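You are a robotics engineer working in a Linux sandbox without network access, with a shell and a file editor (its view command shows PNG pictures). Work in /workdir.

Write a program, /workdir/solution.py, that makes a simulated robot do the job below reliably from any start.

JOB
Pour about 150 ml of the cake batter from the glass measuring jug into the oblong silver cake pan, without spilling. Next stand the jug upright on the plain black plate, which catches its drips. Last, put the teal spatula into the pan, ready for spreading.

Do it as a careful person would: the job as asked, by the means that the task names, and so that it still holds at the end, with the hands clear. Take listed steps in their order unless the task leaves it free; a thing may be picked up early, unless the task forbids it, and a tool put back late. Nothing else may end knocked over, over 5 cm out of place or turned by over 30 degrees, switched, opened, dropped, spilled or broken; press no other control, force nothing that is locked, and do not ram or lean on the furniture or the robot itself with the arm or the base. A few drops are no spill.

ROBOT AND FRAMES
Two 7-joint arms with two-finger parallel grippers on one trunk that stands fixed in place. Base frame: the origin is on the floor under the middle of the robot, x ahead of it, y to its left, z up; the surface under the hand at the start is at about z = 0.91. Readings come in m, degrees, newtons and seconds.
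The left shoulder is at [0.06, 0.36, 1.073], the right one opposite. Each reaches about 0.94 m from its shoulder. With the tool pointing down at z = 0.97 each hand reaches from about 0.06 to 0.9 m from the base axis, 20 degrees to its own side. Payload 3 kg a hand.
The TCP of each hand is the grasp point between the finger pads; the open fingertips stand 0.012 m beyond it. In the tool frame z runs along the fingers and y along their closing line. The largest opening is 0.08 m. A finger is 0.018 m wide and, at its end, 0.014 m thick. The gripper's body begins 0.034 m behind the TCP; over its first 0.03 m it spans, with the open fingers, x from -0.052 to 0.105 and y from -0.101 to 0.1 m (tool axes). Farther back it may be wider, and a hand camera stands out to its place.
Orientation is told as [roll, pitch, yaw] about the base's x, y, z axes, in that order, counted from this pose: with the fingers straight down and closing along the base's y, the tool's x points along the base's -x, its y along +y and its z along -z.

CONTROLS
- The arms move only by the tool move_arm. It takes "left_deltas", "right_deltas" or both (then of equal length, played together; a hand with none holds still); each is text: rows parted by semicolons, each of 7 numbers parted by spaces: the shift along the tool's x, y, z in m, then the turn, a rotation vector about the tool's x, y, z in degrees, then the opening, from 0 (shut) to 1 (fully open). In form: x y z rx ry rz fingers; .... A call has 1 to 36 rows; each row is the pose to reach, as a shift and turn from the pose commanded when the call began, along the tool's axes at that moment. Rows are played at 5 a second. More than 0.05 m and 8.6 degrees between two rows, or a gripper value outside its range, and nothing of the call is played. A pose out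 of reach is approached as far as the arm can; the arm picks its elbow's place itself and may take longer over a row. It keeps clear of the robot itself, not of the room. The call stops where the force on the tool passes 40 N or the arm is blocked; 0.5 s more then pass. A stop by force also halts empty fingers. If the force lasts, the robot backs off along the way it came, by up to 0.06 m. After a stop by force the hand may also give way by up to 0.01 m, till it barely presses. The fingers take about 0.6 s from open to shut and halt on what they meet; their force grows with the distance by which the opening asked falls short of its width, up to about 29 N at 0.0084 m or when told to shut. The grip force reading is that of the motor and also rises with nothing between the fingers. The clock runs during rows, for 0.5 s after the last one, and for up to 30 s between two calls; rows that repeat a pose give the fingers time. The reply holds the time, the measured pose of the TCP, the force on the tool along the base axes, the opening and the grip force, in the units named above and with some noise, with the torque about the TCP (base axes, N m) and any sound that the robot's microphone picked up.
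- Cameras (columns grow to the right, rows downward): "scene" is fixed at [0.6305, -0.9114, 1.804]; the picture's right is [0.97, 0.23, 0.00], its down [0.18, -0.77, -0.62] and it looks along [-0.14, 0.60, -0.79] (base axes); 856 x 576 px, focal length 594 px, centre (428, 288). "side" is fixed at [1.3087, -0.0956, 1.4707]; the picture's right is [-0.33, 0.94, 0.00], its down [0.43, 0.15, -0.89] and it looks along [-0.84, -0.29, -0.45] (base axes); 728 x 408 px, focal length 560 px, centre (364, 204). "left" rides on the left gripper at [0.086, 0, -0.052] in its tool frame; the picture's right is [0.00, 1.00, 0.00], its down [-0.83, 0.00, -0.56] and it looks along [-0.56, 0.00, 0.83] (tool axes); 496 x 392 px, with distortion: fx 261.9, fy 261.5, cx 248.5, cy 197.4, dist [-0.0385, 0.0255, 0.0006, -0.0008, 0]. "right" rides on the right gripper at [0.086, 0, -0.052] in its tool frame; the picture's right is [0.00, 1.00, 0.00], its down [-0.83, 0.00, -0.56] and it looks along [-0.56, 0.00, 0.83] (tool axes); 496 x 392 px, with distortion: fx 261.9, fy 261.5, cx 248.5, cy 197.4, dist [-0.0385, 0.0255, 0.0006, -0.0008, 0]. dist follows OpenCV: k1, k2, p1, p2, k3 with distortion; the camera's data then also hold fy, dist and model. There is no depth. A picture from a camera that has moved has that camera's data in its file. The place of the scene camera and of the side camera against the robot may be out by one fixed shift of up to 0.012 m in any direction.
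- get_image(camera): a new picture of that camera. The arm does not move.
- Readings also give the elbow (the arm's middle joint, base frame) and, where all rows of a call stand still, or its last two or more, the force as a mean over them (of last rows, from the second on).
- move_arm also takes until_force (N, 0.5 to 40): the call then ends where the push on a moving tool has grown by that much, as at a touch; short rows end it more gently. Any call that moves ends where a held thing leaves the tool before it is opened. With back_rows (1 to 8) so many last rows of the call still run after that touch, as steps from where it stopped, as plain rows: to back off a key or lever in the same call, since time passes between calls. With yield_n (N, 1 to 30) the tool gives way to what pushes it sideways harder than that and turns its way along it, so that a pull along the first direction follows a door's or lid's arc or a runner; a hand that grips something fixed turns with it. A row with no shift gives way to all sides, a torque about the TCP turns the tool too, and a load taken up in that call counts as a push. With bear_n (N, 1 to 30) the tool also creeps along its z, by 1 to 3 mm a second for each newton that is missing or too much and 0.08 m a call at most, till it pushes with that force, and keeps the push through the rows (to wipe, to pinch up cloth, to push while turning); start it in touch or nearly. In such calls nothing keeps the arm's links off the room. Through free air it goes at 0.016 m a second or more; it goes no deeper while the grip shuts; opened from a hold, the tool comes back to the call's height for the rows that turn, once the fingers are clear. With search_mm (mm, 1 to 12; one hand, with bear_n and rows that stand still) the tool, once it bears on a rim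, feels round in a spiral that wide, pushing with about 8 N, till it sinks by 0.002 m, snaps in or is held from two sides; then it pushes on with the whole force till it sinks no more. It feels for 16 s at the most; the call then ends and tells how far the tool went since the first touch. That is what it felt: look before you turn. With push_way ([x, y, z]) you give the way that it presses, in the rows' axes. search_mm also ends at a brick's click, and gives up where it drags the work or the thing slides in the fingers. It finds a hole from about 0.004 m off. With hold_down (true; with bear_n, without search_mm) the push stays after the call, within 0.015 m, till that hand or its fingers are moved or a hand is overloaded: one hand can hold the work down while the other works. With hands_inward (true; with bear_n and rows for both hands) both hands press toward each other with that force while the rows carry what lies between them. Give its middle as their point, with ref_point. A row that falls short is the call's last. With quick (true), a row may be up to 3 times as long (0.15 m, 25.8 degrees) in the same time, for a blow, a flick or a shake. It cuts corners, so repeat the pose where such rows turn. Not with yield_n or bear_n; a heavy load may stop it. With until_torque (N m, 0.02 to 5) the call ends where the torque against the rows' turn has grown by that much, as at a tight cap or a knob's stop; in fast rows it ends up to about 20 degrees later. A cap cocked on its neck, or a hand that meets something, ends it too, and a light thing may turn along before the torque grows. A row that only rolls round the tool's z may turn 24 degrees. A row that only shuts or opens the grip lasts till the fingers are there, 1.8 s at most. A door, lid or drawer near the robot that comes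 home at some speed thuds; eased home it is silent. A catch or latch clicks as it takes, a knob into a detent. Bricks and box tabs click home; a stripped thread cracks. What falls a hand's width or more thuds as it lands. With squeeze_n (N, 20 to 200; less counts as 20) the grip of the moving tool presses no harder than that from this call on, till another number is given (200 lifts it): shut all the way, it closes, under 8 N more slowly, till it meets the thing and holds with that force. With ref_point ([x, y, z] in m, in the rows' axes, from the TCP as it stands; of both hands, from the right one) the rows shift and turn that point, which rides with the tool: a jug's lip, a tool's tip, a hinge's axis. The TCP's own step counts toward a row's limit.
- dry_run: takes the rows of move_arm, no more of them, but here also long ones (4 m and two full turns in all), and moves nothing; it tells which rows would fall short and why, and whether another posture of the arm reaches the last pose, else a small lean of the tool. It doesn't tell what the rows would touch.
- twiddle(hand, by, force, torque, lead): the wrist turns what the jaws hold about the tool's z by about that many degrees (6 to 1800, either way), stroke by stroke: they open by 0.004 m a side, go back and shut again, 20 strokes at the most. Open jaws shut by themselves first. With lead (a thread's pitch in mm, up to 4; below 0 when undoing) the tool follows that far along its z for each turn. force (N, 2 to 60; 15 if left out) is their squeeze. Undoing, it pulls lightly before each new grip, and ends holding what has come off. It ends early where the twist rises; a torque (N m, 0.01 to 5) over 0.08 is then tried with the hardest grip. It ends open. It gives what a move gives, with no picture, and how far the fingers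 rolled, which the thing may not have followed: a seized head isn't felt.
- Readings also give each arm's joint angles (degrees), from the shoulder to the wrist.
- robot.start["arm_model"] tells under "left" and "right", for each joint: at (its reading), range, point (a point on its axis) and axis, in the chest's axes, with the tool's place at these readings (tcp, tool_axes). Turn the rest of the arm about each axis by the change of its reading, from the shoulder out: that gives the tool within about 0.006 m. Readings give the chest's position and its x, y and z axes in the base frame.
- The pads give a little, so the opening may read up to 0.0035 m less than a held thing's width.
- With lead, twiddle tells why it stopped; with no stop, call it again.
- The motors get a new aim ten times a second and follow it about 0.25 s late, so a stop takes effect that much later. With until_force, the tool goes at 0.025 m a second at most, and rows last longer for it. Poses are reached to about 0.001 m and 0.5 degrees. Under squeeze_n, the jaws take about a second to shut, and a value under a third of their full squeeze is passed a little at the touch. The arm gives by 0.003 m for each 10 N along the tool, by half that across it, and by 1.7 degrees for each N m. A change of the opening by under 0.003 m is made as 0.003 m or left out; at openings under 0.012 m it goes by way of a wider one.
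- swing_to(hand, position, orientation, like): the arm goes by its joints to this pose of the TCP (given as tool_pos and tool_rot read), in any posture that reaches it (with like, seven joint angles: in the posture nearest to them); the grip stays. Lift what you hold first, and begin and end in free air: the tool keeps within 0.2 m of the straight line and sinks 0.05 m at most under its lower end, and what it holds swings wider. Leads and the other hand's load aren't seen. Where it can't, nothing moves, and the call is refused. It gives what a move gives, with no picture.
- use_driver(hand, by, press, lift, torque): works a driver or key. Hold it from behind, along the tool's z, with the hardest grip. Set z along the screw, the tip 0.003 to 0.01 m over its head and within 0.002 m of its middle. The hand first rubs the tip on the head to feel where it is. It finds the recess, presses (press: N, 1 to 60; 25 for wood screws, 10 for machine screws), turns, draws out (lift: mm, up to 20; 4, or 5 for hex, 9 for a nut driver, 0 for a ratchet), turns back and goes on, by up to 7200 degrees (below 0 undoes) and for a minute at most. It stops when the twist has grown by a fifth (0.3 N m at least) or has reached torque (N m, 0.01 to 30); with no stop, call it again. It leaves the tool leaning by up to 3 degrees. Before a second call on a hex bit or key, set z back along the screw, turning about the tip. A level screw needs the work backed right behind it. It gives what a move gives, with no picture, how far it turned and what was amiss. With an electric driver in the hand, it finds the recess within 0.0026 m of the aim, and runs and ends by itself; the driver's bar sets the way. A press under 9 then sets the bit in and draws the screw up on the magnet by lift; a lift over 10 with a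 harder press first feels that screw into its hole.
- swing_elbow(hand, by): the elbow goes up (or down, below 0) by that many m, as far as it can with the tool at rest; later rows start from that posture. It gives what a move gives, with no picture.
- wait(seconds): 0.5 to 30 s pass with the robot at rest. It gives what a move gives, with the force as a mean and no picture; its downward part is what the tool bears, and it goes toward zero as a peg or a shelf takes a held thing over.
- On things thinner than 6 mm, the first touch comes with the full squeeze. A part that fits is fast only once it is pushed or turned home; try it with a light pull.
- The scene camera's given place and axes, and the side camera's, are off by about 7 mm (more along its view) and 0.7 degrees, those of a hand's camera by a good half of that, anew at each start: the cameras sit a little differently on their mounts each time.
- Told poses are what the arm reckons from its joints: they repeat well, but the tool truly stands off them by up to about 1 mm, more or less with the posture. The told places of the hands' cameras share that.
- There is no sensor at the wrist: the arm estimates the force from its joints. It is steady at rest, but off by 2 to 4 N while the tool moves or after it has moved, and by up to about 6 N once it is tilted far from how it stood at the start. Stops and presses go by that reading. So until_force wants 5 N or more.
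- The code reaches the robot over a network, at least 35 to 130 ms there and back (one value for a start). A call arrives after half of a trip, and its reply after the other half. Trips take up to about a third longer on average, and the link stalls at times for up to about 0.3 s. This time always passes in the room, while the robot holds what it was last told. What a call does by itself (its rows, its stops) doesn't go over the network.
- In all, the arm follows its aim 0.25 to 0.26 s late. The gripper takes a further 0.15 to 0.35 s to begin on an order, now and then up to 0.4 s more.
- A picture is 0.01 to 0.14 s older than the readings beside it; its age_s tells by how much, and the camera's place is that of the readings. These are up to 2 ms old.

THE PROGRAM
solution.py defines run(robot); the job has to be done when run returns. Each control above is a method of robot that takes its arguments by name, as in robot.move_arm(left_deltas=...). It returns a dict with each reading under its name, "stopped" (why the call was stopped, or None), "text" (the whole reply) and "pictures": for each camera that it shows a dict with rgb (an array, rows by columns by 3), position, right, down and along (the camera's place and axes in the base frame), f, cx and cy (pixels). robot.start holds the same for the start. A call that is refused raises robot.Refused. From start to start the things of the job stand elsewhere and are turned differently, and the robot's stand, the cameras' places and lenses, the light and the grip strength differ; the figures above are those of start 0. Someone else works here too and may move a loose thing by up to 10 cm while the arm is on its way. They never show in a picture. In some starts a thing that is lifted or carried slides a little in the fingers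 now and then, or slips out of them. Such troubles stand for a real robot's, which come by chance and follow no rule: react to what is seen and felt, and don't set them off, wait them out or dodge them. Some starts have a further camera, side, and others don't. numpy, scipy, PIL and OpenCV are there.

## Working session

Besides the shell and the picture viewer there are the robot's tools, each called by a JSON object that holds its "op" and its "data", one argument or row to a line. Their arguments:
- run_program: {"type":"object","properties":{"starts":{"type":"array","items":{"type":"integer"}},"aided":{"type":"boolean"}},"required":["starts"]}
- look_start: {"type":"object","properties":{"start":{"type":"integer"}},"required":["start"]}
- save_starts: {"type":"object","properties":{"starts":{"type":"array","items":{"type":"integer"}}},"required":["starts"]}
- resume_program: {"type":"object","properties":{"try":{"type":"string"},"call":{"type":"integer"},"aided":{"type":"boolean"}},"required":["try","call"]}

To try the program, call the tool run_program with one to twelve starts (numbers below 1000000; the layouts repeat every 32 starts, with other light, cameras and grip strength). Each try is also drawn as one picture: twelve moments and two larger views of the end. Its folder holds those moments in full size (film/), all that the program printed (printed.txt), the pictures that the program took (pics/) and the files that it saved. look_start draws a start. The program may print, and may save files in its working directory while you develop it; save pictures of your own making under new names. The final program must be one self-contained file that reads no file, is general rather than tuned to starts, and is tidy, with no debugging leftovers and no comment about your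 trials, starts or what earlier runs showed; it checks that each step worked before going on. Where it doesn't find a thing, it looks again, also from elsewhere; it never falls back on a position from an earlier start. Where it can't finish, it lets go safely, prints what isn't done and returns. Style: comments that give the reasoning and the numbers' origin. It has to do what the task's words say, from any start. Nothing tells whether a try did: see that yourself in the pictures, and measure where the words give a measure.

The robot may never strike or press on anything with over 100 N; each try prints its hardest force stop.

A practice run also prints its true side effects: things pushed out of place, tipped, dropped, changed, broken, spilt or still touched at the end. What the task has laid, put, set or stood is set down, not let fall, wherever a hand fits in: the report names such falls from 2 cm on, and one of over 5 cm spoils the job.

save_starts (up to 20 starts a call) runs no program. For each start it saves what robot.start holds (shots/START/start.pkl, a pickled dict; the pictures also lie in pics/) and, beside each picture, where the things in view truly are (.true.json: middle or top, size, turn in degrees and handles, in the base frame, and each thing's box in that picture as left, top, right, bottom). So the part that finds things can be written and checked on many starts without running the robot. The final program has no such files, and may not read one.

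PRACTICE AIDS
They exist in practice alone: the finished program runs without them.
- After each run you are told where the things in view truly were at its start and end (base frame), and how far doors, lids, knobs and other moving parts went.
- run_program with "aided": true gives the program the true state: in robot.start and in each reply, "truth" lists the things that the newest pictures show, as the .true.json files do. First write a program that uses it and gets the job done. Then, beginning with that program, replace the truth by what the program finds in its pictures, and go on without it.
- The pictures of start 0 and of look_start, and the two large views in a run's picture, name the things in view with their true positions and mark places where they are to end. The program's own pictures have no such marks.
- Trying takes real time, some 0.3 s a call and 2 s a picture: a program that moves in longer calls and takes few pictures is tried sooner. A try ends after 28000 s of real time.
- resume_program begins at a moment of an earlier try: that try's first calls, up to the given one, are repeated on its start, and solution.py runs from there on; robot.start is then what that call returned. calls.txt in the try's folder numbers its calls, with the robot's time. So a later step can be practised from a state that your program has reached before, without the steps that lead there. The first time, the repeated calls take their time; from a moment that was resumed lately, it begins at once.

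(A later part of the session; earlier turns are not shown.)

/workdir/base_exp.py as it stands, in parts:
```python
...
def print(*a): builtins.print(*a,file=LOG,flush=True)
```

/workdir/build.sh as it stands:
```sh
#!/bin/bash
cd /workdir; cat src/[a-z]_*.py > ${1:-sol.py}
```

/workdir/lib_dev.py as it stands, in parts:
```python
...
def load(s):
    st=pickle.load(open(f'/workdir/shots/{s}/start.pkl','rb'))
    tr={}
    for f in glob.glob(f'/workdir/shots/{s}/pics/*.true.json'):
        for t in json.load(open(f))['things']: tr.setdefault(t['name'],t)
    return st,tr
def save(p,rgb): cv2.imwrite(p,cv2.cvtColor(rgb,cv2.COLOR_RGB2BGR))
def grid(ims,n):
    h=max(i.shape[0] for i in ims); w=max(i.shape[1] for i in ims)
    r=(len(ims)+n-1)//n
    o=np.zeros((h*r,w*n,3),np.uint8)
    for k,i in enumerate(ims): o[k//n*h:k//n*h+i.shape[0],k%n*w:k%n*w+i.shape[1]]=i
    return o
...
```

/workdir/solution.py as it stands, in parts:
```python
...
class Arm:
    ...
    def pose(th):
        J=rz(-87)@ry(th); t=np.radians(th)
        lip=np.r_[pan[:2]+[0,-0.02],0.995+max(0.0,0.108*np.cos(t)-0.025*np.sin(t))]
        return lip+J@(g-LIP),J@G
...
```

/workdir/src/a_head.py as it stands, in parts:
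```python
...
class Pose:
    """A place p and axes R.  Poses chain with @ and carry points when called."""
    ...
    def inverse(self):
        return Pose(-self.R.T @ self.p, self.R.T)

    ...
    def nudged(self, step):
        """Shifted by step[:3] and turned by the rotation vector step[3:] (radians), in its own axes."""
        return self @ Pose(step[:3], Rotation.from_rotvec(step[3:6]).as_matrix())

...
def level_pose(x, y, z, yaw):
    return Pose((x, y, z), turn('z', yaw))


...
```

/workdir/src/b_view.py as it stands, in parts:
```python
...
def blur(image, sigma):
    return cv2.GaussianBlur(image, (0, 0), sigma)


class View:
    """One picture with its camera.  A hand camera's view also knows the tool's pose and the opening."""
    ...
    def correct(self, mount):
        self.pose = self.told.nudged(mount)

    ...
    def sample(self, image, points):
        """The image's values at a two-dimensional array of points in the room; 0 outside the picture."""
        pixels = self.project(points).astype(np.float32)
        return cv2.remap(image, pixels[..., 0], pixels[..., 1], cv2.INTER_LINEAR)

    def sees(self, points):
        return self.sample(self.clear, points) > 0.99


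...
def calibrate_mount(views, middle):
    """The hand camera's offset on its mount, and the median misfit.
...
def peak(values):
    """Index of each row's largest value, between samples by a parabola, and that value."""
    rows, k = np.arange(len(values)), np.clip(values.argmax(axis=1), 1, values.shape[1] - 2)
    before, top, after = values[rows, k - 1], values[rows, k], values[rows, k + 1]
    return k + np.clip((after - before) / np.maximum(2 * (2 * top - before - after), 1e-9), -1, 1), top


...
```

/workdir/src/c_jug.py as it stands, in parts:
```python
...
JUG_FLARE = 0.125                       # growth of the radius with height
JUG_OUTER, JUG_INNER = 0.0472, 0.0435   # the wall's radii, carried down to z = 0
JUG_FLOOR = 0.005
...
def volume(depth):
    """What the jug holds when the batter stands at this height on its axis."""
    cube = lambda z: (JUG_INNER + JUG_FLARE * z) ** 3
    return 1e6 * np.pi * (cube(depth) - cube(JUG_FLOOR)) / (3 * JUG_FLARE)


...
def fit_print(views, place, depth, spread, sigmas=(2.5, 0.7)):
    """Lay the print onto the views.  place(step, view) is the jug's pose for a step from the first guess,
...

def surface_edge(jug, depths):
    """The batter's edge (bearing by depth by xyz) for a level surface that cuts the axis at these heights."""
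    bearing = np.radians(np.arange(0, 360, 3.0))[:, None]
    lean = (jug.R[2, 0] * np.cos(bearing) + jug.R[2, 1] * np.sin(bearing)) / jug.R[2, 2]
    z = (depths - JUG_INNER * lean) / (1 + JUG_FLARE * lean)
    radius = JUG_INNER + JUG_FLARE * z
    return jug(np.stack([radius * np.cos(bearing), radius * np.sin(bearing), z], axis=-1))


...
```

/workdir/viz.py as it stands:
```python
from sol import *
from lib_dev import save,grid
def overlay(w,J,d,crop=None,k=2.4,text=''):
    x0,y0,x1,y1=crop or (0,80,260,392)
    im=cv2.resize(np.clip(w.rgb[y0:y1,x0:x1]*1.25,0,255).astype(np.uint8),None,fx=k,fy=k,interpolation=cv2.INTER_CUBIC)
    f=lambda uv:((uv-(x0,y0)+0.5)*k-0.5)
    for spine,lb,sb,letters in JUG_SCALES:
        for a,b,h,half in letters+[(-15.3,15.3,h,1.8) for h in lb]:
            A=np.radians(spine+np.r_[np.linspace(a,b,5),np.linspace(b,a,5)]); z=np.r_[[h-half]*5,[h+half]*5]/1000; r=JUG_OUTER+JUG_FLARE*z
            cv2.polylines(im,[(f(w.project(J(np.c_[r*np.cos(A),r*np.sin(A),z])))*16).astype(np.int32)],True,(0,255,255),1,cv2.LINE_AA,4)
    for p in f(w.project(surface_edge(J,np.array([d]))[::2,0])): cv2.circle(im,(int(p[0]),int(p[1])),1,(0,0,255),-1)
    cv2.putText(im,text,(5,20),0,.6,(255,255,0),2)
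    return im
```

View /workdir/pics/a.png

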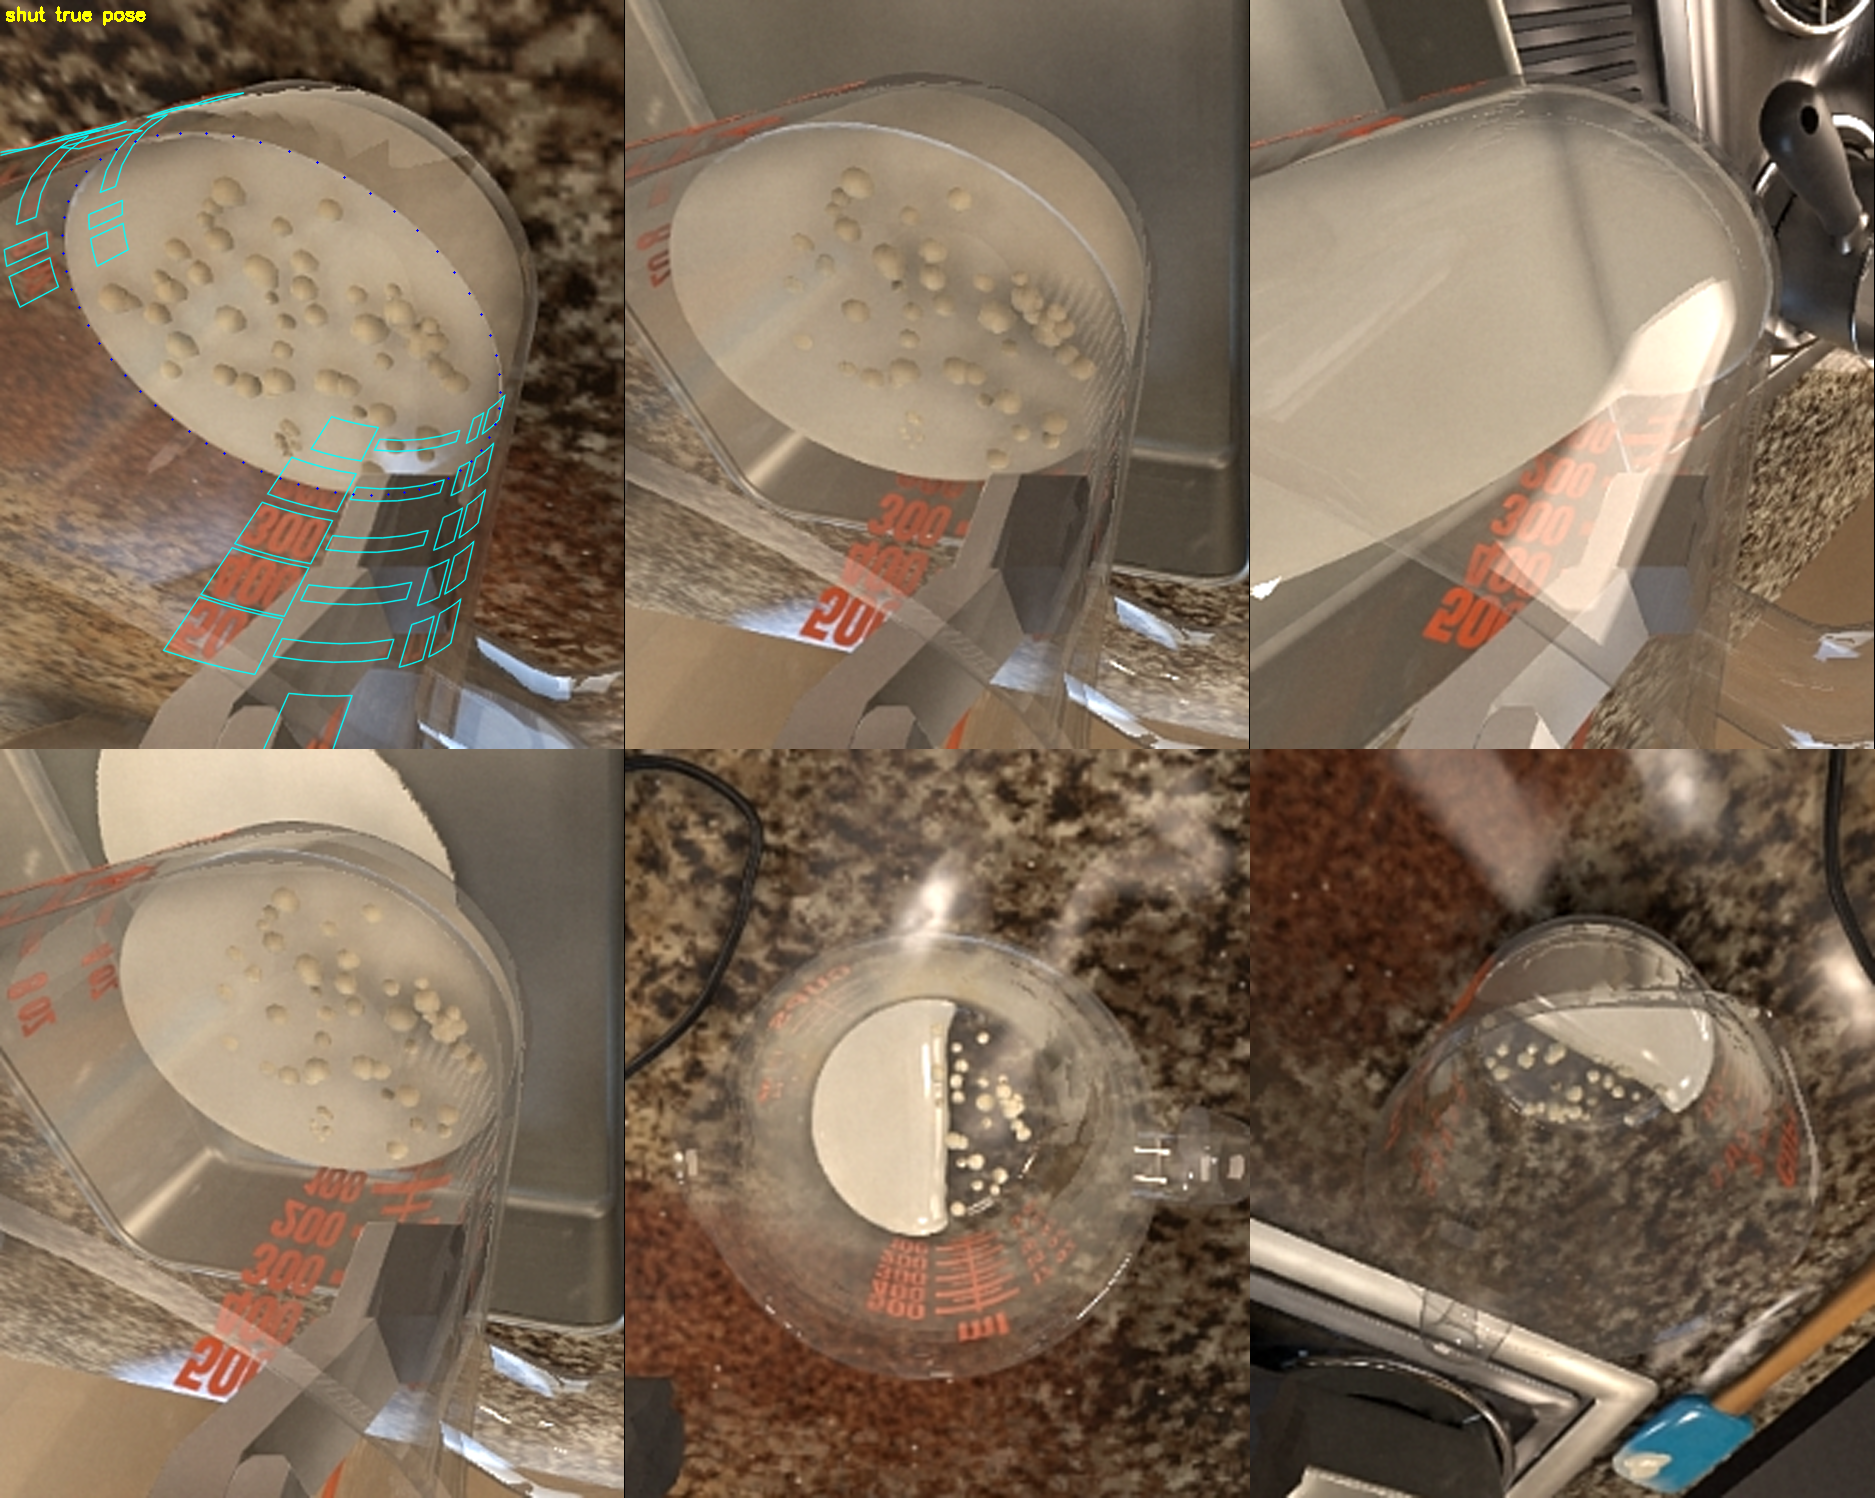

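```bash
cd /workdir; python3 - <<'E'
import re
s=open('src/c_jug.py').read()
i=s.index('def surface_edge')
s=s[:i]+'''def wall_cut(depth, slope, bearing):
    """Where the surface z = depth + slope * x meets the inner wall, in the jug's frame."""
    rise = slope * np.cos(bearing)
    z = (depth + JUG_INNER * rise) / (1 - JUG_FLARE * rise)
    radius = JUG_INNER + JUG_FLARE * z
    return np.stack([radius * np.cos(bearing), radius * np.sin(bearing), z], axis=-1)


def edge_contrast(view, jug, depths, slope):
    """For each bearing and depth: how much brighter the view is inside the batter's edge than outside,
    and whether that counts.  It doesn't on the near side, where the surface meets the batter's own flank."""
    bearing = np.radians(np.arange(0, 360, 3.0))[:, None]
    local = wall_cut(depths, slope, bearing)
    edge, out = jug(local), np.stack([np.cos(bearing), np.sin(bearing), 0 * bearing], axis=-1) @ jug.R.T
    sight = edge - view.pose.p
    pixel = np.linalg.norm(sight, axis=-1, keepdims=True) / view.focal[0]
    # Green tells pale batter from the red print as well as from a dark ground.
    green = np.log(blur(view.rgb[..., 1], 0.6) + 15)
    inner, outer = edge - 1.3 * pixel * out, edge + 1.3 * pixel * out
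    counts = view.sees(inner) & view.sees(outer) & (np.sum(sight * out, axis=-1) > 0) & (local[..., 2] > JUG_FLOOR)
    return (view.sample(green, inner) - view.sample(green, outer)) * counts, counts


def read_surface(views, jug, slopes=(0.0,), low=0.007, high=0.080):
    """The batter's height on the jug's axis, its slope toward the spout, and the share of its edge that shows."""
    depths, best = np.arange(low, high, 0.0002), (-np.inf,)
    for slope in slopes:
        contrast, counts = map(np.concatenate, zip(*[edge_contrast(view, jug, depths, slope) for view in views]))
        score = blur((np.tanh(contrast / 0.25).sum(axis=0) / (counts.sum(axis=0) + 20))[None], 1.5)[0]
        k = score.argmax()
        best = max(best, (score[k], depths[k], slope, np.sum(contrast[:, k] > 0.04) / (counts[:, k].sum() + 1)))
    return best[1:]


'''
open('src/c_jug.py','w').write(s)
s=open('viz.py').read()
s=s.replace("surface_edge(J,np.array([d]))[::2,0]","J(wall_cut(d,slope,np.radians(np.arange(0,360,6.))))").replace("text=''","text='',slope=0")
open('viz.py','w').write(s)
E
./build.sh
cat > t1.py <<'E'
import pickle,sys,time
from viz import *
np.set_printoptions(precision=1,suppress=True,linewidth=150)
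def puddle(w,c,z=0.928):
    th=np.radians(np.arange(0,360,4.)); rs=np.arange(0.008,0.09,0.0003); c=np.array(c,float)
    g=np.log(blur(w.rgb[...,0],0.6)+15)
    for it in range(4):
        P=np.stack([c[0]+rs*np.cos(th)[:,None],c[1]+rs*np.sin(th)[:,None],z+0*rs*th[:,None]],-1)
        d=-np.gradient(blur(w.sample(g,P),1.5),axis=1)
        k,_=peak(d); r=rs[0]+k*0.0003; E=c+r[:,None]*np.c_[np.cos(th),np.sin(th)]
        f=least_squares(lambda x:np.linalg.norm(E-x[:2],axis=1)-x[2],np.r_[c,np.median(r)],loss='cauchy',f_scale=0.001); c=f.x[:2]
    return f.x
ims=[]
for s,slant,z0 in ((0,7,.077),(1,4,.077),(3,9.5,.076)):
    v=pickle.load(open(f'runs/006_start{s}/views.pkl','rb'))
    V=[(t,View(r['pictures']['right'],l['right_gripper_width']),[x for x in r['truth'] if 'jug' in x['name']],l) for t,r,l in v if 'right' in r['pictures']]
    side={t:View(r['pictures']['side']) for t,r,l in v if 'side' in r['pictures']}
    pan=[x for r in v for x in r[1]['truth'] if 'cake' in x['name']][0]['centre']
    looks=[x[1] for x in V if x[0]=='look']; j=V[0][2][0]
    mount,e=calibrate_mount(looks,j['centre'])
    for x in V: x[1].correct(mount)
    J=level_pose(*j['centre'][:2],0.91,j['yaw'])@Pose((0.0168,0,0))
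    pl=lambda st,view=None:J.nudged(np.r_[st[:2],0,0,0,st[2]])
    st,m=fit_print(looks,pl,0.04,(0.004,0.004,0.05)); J0=pl(st); d0,_,q=read_surface(looks,J0); V0=volume(d0); print(s,'V0',V0)
    H=None; d=d0
    for t,w,j,l in V:
        if t=='pan': print('   pan',puddle(w,(pan[0],pan[1]-0.02))*1000)
        if t in('look','look2','pan','at') or t.endswith('_0'): continue
        if H is None: H=w.tool.inverse()@J0
        pl=lambda st,view:view.tool@H@Pose((-0.05,0,0.08)).nudged(np.r_[st[0],0,st[1],0,st[2],0])@Pose((0.05,0,-0.08))
        st,m=fit_print([w],pl,d,(0.0015,0.005,0.08),(4,2,0.7)); J=pl(st,w)
        if t=='shut': H=w.tool.inverse()@pl(st*[1,0,0],w)
        err=(J((-0.0168,0,0.0555))-j[0]['centre'])*1000
        if t[0]!='t':
            d,sl,q=read_surface([w],J,np.arange(-0.1,0.4,0.02)); ex='d %.1f slope %.1f out %.0f q %.2f'%(d*1000,np.degrees(np.arctan(sl)),V0-volume(d),q)
            if t in ('up50','up70'): ims.append(overlay(w,J,d,slope=sl,k=2,text=f'{s} {t}'))
        else: ex='puddle %.1f'%(puddle(side[t],(pan[0],pan[1]-0.02))[2]*1000)
        print('  ',t,st*[1000,1000,57.3],'m %.2f tilt %.1f/%d'%(m,J.tilt,j[0]['tilt']),err,ex)
save('pics/a.png',grid(ims,3))
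E
python3 t1.py
```

```text
0 V0 236.01370253479766
   shut [ 4.3 -2.8  0.3] m 0.42 tilt 1.2/0 [ 0.2 -4.6 -2.5] d 42.6 slope -2.3 out -19 q 0.98
   lift [ 0.4 -1.5  1.5] m 0.47 tilt 2.5/0 [ 0.1 -4.4 -2.1] d 41.8 slope 0.0 out -13 q 0.98
   up0 [ 0.4 -1.6  1.2] m 0.45 tilt 2.3/0 [ 0.7 -3.8 -2.2] d 42.2 slope -1.1 out -16 q 0.96
   t50_8 [ 0.1 -3.3 -0.3] m 0.75 tilt 49.7/50 [ 1.  -0.8 -5.1] puddle 67.0
   up50 [ 0.4 -2.1  0.9] m 0.50 tilt 2.2/0 [ 1.4 -3.9 -2.5] d 42.4 slope 4.6 out -18 q 0.95
   t58_8 [  0.1 -10.   -2.8] m 0.68 tilt 55.3/56 [ 1.4  1.  -6.2] puddle 32.8
   up58 [ 0.8 -7.5 -0.3] m 0.34 tilt 1.7/2 [ 1.5 -4.2 -2.4] d 39.2 slope 4.6 out 6 q 0.98
   t64_8 [ 0.4 -9.3 -2.2] m 0.69 tilt 62.0/62 [ 0.7  1.  -5.4] puddle 59.4
   up64 [ 0.5 -8.4 -1.6] m 0.35 tilt 2.3/2 [ 1.6 -4.5 -2.4] d 29.4 slope 2.3 out 76 q 0.98
   t70_8 [ 0.6 -8.9 -1.5] m 0.59 tilt 68.4/68 [ 0.9  2.  -5.5] puddle 72.4
   up70 [ 1.4 -6.1 -0.4] m 0.24 tilt 1.7/2 [ 1.3 -4.8 -0.9] d 20.8 slope 3.4 out 135 q 0.97
   t75_8 [ 0.5 -9.3 -3.8] m 0.54 tilt 71.5/71 [ 1.5  1.9 -5.4] puddle 72.4
   up75 [ 1.9 -4.3 -4. ] m 0.26 tilt 4.2/7 [ 1.8 -5.7  1.9] d 16.0 slope 4.6 out 167 q 0.96
   t80_8 [ 1.6 -7.7 -3. ] m 0.52 tilt 77.1/73 [ 1.   1.8 -5.3] puddle 72.4
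   up80 [  0.4 -11.   -6.5] m 0.24 tilt 6.5/7 [ 1.7 -5.4 -3. ] d 24.2 slope -3.4 out 112 q 0.80
   down [  0.9 -11.2  -7. ] m 0.32 tilt 7.3/7 [ 1.1 -6.4 -3.1] d 24.6 slope -5.7 out 109 q 0.84
   pan [ 616.1 -200.7   73.2]
   pan [ 615.1 -200.7   72.8]
   pan [ 616.2 -199.2   72.9]
1 V0 270.41143862022767
   shut [ 1.8 -1.9 -2. ] m 0.58 tilt 2.3/0 [-0.  -2.8 -0.2] d 45.6 slope -3.4 out -8 q 0.97
   lift [-0.7 -4.5  0.8] m 0.53 tilt 2.1/3 [-0.8 -1.9 -0.3] d 45.8 slope -3.4 out -9 q 0.96
   up0 [ 0.1 -2.   3.1] m 0.66 tilt 3.6/3 [-1.2 -1.7  1.2] d 46.2 slope -2.3 out -12 q 0.94
   t50_8 [-0.3 -3.3  1.7] m 0.84 tilt 51.8/53 [-0.9 -1.5 -0.7] puddle 26.1
   up50 [ 0.4 -1.3  4.1] m 0.64 tilt 4.8/4 [-0.6 -1.5  2.1] d 42.6 slope 6.8 out 15 q 0.93
   t58_8 [-0.1 -2.9  2.6] m 0.84 tilt 60.5/61 [-1.3 -1.7 -0.2] puddle 64.2
   up58 [ 0.1 -1.4  3.5] m 0.51 tilt 4.1/4 [-1.1 -2.   2. ] d 29.4 slope 5.7 out 111 q 0.98
   t64_8 [-0.1 -2.5  2.9] m 0.77 tilt 66.8/67 [-1.  -1.6 -1. ] puddle 78.1
   up64 [ 0.2 -1.   3. ] m 0.22 tilt 3.7/4 [-0.9 -2.5  2.3] d 20.4 slope 4.6 out 172 q 0.97
   t70_8 [-0.  -2.3  3.2] m 0.75 tilt 73.2/73 [-0.6 -1.2 -1.1] puddle 78.7
   up70 [-0.3 -1.3  3.3] m 0.38 tilt 4.0/4 [-1.3 -1.1  2.1] d 13.8 slope 5.7 out 215 q 0.93
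   t75_8 [ 0.1 -2.   3.5] m 0.68 tilt 78.5/78 [-0.5 -1.1 -0.3] puddle 78.6
   up75 [ 0.3 -0.1  4. ] m 0.36 tilt 4.6/4 [-0.8 -1.7  2.8] d 14.4 slope 15.6 out 211 q 0.80
   t80_8 [ 0.7 -0.6  4.8] m 0.62 tilt 84.9/83 [-1.2 -2.3 -0.6] puddle 78.7
   up80 [ 0.1 -0.5  3.6] m 0.37 tilt 4.2/3 [-1.1 -1.7  3. ] d 14.0 slope 15.6 out 214 q 0.81
   down [ 0.1 -3.8  1.8] m 0.41 tilt 2.1/2 [-0.5 -2.4 -0.2] d 13.4 slope 15.6 out 218 q 0.79
   pan [ 664.4 -197.9   78.8]
   pan [ 663.5 -197.9   78.7]
   pan [ 664.  -197.3   78.4]
3 V0 218.38763358901448
   shut [-0.2 -0.4 -0.1] m 0.38 tilt 1.2/0 [-0.2  2.4  0.2] d 37.4 slope 1.1 out 1 q 0.96
   lift [ 0.6 -2.5 -1.1] m 0.36 tilt 2.2/0 [ 0.4  1.6 -1.2] d 36.8 slope 1.1 out 6 q 0.96
   up0 [ 1.3 -1.4 -0.2] m 0.36 tilt 1.8/1 [-0.6  1.3 -1.3] d 37.0 slope 1.1 out 4 q 0.89
   t50_8 [ 0.2 -4.  -3.9] m 0.68 tilt 45.5/48 [-0.1  2.6 -1.1] puddle 77.0
   up50 [ 0.8 -5.9 -2.4] m 0.40 tilt 3.3/2 [-0.8  1.6 -0.8] d 38.0 slope 5.7 out -3 q 0.93
   t58_8 [-0.1 -8.2 -4.8] m 0.73 tilt 52.7/55 [-0.8  2.2 -0.3] puddle 21.3
   up58 [ 1.8 -5.2 -1.7] m 0.38 tilt 2.6/2 [-0.1  0.9 -0.2] d 35.6 slope 8.0 out 15 q 0.93
   t64_8 [-0.2 -8.8 -5.2] m 0.77 tilt 58.3/61 [-0.2  2.5 -0.3] puddle 53.9
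   up64 [ 2.2 -4.9 -1.4] m 0.34 tilt 2.3/2 [-0.1 -0.  -0.9] d 26.4 slope 8.0 out 79 q 0.97
   t70_8 [-0.  -8.3 -4.7] m 0.72 tilt 64.8/67 [-0.1  2.3  0.2] puddle 68.8
   up70 [ 2.7 -4.8 -1.3] m 0.32 tilt 2.4/3 [-0.6  0.4 -0.2] d 18.8 slope 8.0 out 131 q 0.96
   t75_8 [ 0.2 -7.4 -3.8] m 0.60 tilt 70.8/72 [0.1 2.5 0.5] puddle 69.2
   up75 [ 2.9 -5.5 -1.8] m 0.28 tilt 2.7/3 [ 0.4  0.1 -1.3] d 13.4 slope 6.8 out 166 q 0.96
   t80_8 [ 0.6 -6.6 -3.2] m 0.53 tilt 76.2/77 [0.4 2.3 0.6] puddle 69.2
   up80 [ 1.5 -5.8 -2.8] m 0.33 tilt 3.6/3 [ 0.4  1.2 -1.1] d 17.4 slope 4.6 out 140 q 0.74
   down [ 0.7 -7.5 -4. ] m 0.37 tilt 4.8/3 [ 0.3  0.8 -1.6] d 20.6 slope -1.1 out 119 q 0.83
   pan [ 664.  -151.6   68.7]
   pan [ 663.4 -151.9   68.7]
   pan [ 664.4 -150.8   68.6]
```

View /workdir/pics/a.png

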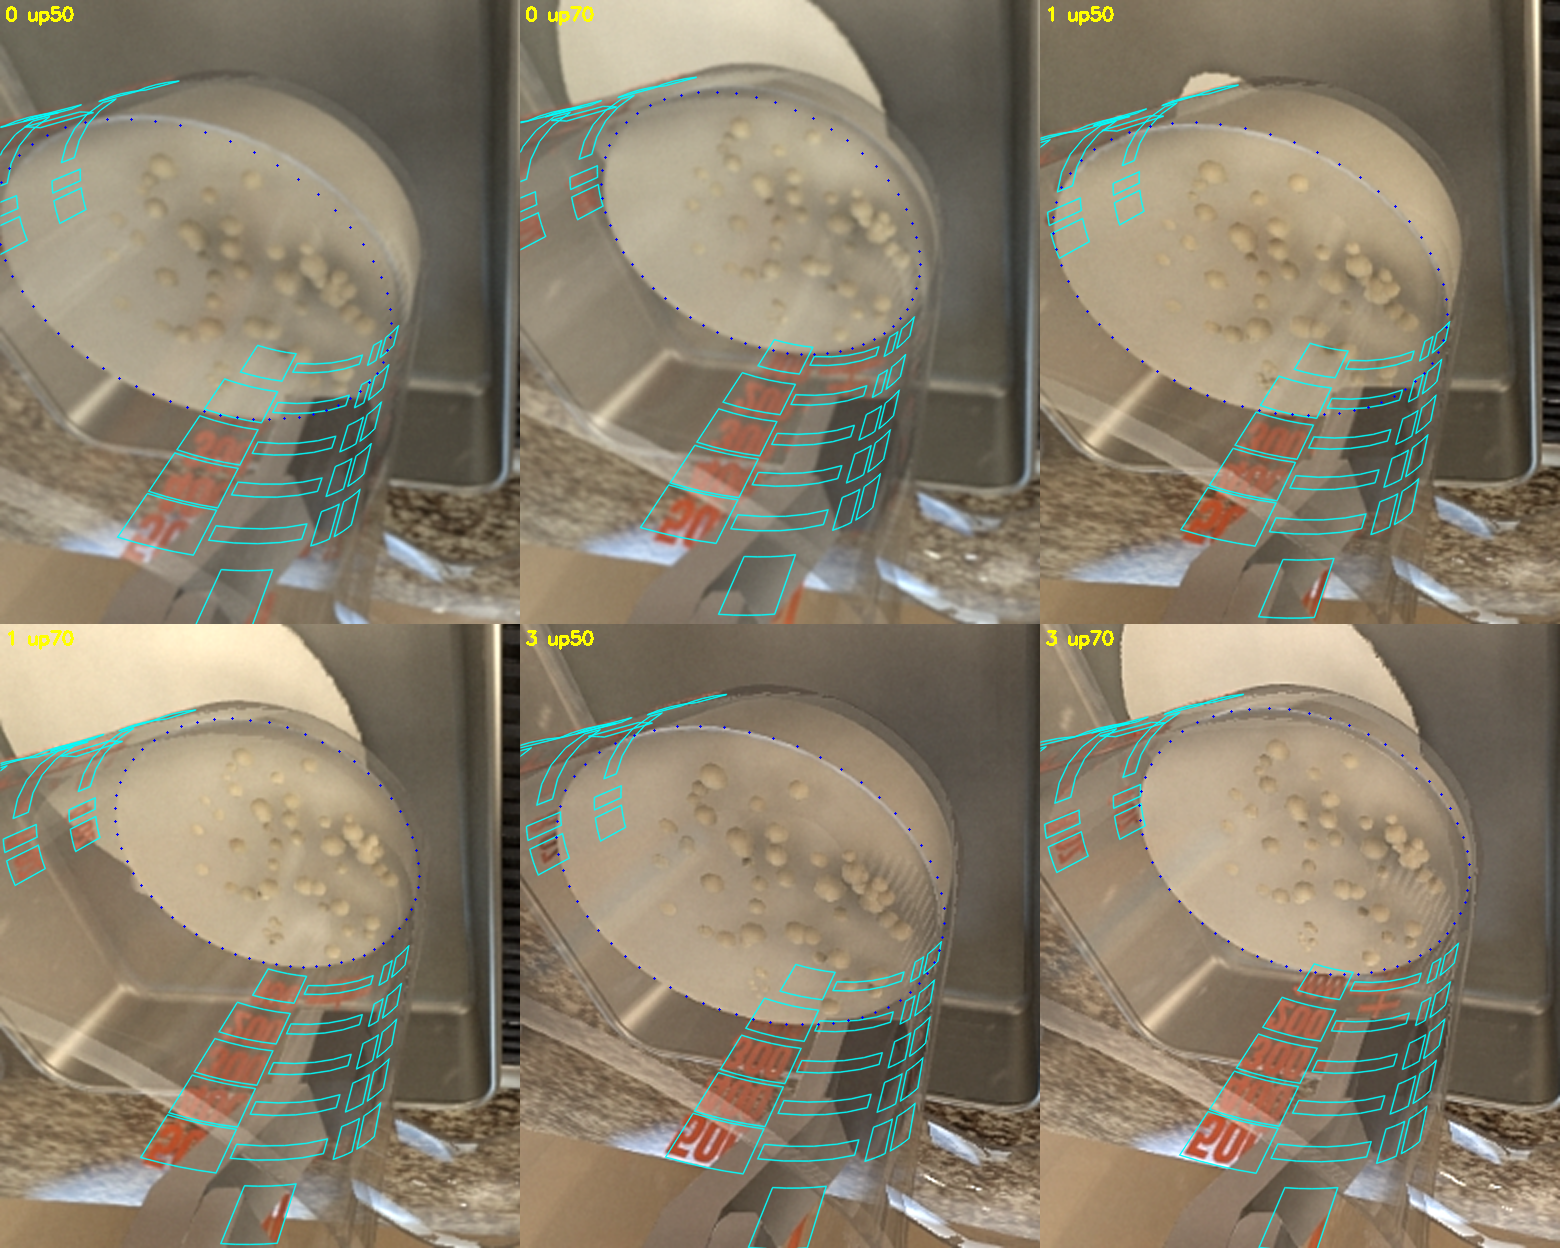

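```bash
cd /workdir; ls; cat build.sh; wc -l src/*.py; cat src/a_head.py src/b_view.py
```

```text
T.npy
base_exp.py
build.sh
cams3.pkl
lib_dev.py
m1.py
m2.py
m3.py
m4.py
m5.py
pics
runs
sets.pkl
shots
sol.py
solution.py
src
start0
t1.py
t2.py
viz.py
#!/bin/bash
cd /workdir; cat src/[a-z]_*.py > ${1:-sol.py}
   75 src/a_head.py
  131 src/b_view.py
  163 src/c_jug.py
  369 total
"""Pour 150 ml of batter into the cake pan, stand the jug on the black plate, lay the spatula in the pan.

The right hand does the work, and its camera the measuring.  Lengths are in m, angles in degrees
and volumes in ml.  The things' shapes were measured in pictures; their places are always looked up.
"""
import cv2
import numpy as np
from scipy.optimize import least_squares
from scipy.spatial.transform import Rotation

WANTED_ML = 150.0
COUNTER_Z = 0.91                            # from the task
UP = np.array([0.0, 0.0, 1.0])
TOOL_DOWN = np.diag([-1.0, 1.0, -1.0])      # the tool's axes at orientation [0, 0, 0]
CAMERA_AT = np.array([0.086, 0.0, -0.052])  # the hand camera's place and line of sight, in tool axes
CAMERA_ALONG = np.array([-0.562, 0.0, 0.827])


class Trouble(Exception):
    """A step can't be finished."""


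# ---------------------------------------------------------------- geometry

def turn(axis, degrees):
    return Rotation.from_euler(axis, degrees, degrees=True).as_matrix()


def heading(vector):
    return np.degrees(np.arctan2(vector[1], vector[0]))


def wrap(angle, middle=0.0):
    return (angle - middle + 180) % 360 - 180 + middle


class Pose:
    """A place p and axes R.  Poses chain with @ and carry points when called."""

    def __init__(self, p=(0, 0, 0), R=np.eye(3)):
        self.p, self.R = np.array(p, float), np.array(R, float)

    def __matmul__(self, other):
        return Pose(self(other.p), self.R @ other.R)

    def __call__(self, points):
        return np.asarray(points, float) @ self.R.T + self.p

    def inverse(self):
        return Pose(-self.R.T @ self.p, self.R.T)

    def shifted(self, by):
        return Pose(self.p + by, self.R)

    def nudged(self, step):
        """Shifted by step[:3] and turned by the rotation vector step[3:] (radians), in its own axes."""
        return self @ Pose(step[:3], Rotation.from_rotvec(step[3:6]).as_matrix())

    @property
    def yaw(self):
        return heading(self.R[:, 0])

    @property
    def tilt(self):
        return np.degrees(np.arccos(min(1.0, self.R[2, 2])))


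def level_pose(x, y, z, yaw):
    return Pose((x, y, z), turn('z', yaw))


def angle_between(a, b):
    return np.degrees(Rotation.from_matrix(a.R.T @ b.R).magnitude())


# ---------------------------------------------------------------- pictures

def blur(image, sigma):
    return cv2.GaussianBlur(image, (0, 0), sigma)


class View:
    """One picture with its camera.  A hand camera's view also knows the tool's pose and the opening."""

    def __init__(self, picture, opening=None, mount=np.zeros(6)):
        self.rgb = picture['rgb'].astype(np.float32)
        self.grey = self.rgb.mean(axis=2)
        self.focal = np.array([picture['f'], picture.get('fy', picture['f'])])
        self.centre = np.array([picture['cx'], picture['cy']])
        self.dist = np.array(picture.get('dist', np.zeros(5)), float)
        u, _, vt = np.linalg.svd(np.array([picture[k] for k in ('right', 'down', 'along')], float).T)
        self.told = Pose(picture['position'], u @ vt)
        self.correct(mount)
        self.clear = np.ones_like(self.grey)
        if opening is not None:
            axes = np.array([[0, 1, 0], np.cross(CAMERA_ALONG, [0, 1, 0]), CAMERA_ALONG]).T
            self.tool = self.told @ Pose(CAMERA_AT, axes).inverse()
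            self.mask_fingers(opening)

    def correct(self, mount):
        self.pose = self.told.nudged(mount)

    def mask_fingers(self, opening):
        """Pad and shank as boxes (x, y from the pad's face, z), 3 mm larger than they are."""
        for side in (-1, 1):
            for half, outer, top, tip in ((0.012, 0.018, -0.010, 0.016), (0.014, 0.031, -0.040, -0.004)):
                corners = [(x, side * (opening / 2 + y), z)
                           for x in (-half, half) for y in (-0.004, outer) for z in (top, tip)]
                hull = cv2.convexHull(self.project(self.tool(corners)).astype(np.int32))
                cv2.fillConvexPoly(self.clear, hull, 0)

    def project(self, points):
        q = (points - self.pose.p) @ self.pose.R
        depth = np.maximum(q[..., 2], 0.01)
        x, y = np.clip(q[..., 0] / depth, -2, 2), np.clip(q[..., 1] / depth, -2, 2)
        k1, k2, p1, p2, k3 = self.dist
        r2 = x * x + y * y
        radial = 1 + r2 * (k1 + r2 * (k2 + r2 * k3))
        bent = np.stack([x * radial + 2 * p1 * x * y + p2 * (r2 + 2 * x * x),
                         y * radial + 2 * p2 * x * y + p1 * (r2 + 2 * y * y)], axis=-1)
        return bent * self.focal + self.centre

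    def on_plane(self, pixels, z):
        """Where the pixels' rays meet the level plane at height z."""
        flat = ((pixels - self.centre) / self.focal).reshape(-1, 1, 2)
        flat = cv2.undistortPoints(flat, np.eye(3), self.dist).reshape(-1, 2)
        rays = np.c_[flat, np.ones(len(flat))] @ self.pose.R.T
        return self.pose.p + rays * ((z - self.pose.p[2]) / rays[:, 2:])

    def sample(self, image, points):
        """The image's values at a two-dimensional array of points in the room; 0 outside the picture."""
        pixels = self.project(points).astype(np.float32)
        return cv2.remap(image, pixels[..., 0], pixels[..., 1], cv2.INTER_LINEAR)

    def sees(self, points):
        return self.sample(self.clear, points) > 0.99


def plan_grid(middle, half, z, step):
    """Points of a level square.  Sampling a view there gives a plan: rows along x, columns along y."""
    ticks = np.arange(-half, half, step)
    x, y = np.meshgrid(middle[0] + ticks, middle[1] + ticks, indexing='ij')
    return np.stack([x, y, np.full_like(x, z)], axis=-1)


def calibrate_mount(views, middle):
    """The hand camera's offset on its mount, and the median misfit.

    The camera sits several mm off its told place, too much for a finger that goes into a jug.  The
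    offset is the one with which the granite's specks fall on the same spots in all views.
    """
    grid = plan_grid(middle, 0.2, COUNTER_Z, 0.001)
    sift, found = cv2.SIFT_create(1200), []
    for view in views:
        plan = np.clip(view.sample(view.grey, grid) * 1.5, 0, 255).astype(np.uint8)
        seen = cv2.erode(view.sees(grid).astype(np.uint8), np.ones((9, 9), np.uint8))
        keys, words = sift.detectAndCompute(plan, seen)
        if len(keys) > 20:
            spots = grid[0, 0] + 0.001 * np.array([(key.pt[1], key.pt[0], 0) for key in keys])
            found.append((view, spots, words, view.project(spots)))
    pairs = []
    for i, (a, spots_a, words_a, pixels_a) in enumerate(found):
        for b, spots_b, words_b, pixels_b in found[:i]:
            same = np.array([(m.queryIdx, m.trainIdx) for m, n in cv2.BFMatcher().knnMatch(words_a, words_b, k=2)
                             if m.distance < 0.7 * n.distance
                             and np.linalg.norm(spots_a[m.queryIdx] - spots_b[m.trainIdx]) < 0.025])
            if len(same) > 10:
                pairs.append((a, pixels_a[same[:, 0]], b, pixels_b[same[:, 1]]))
    if len(pairs) < 3:
        return None, np.inf

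    def misfit(mount):
        for view in views:
            view.correct(mount)
        gaps = [(a.on_plane(pa, COUNTER_Z) - b.on_plane(pb, COUNTER_Z))[:, :2].ravel() for a, pa, b, pb in pairs]
        return np.concatenate(gaps + [0.1 * mount])

    fit = least_squares(misfit, np.zeros(6), loss='cauchy', f_scale=0.0005, x_scale=0.001)
    return fit.x, np.median(np.abs(misfit(fit.x)))


def peak(values):
    """Index of each row's largest value, between samples by a parabola, and that value."""
    rows, k = np.arange(len(values)), np.clip(values.argmax(axis=1), 1, values.shape[1] - 2)
    before, top, after = values[rows, k - 1], values[rows, k], values[rows, k + 1]
    return k + np.clip((after - before) / np.maximum(2 * (2 * top - before - after), 1e-9), -1, 1), top


def best_spots(score, grid, count, apart):
    """The places of the highest separate peaks of a plan."""
    score, spots = score.copy(), []
    for _ in range(count):
        best = np.unravel_index(score.argmax(), score.shape)
        if score[best] <= 0:
            break
        spots.append(grid[best])
        score[np.linalg.norm(grid - grid[best], axis=-1) < apart] = 0
    return spots


def around(plan, radius, count=16):
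    """For each cell of a plan, its values at points on a circle (radius in cells) around that cell."""
    return np.array([cv2.warpAffine(plan, np.array([[1, 0, radius * np.cos(a)], [0, 1, radius * np.sin(a)]]),
                                    plan.shape[::-1]) for a in np.arange(count) * 2 * np.pi / count])
```

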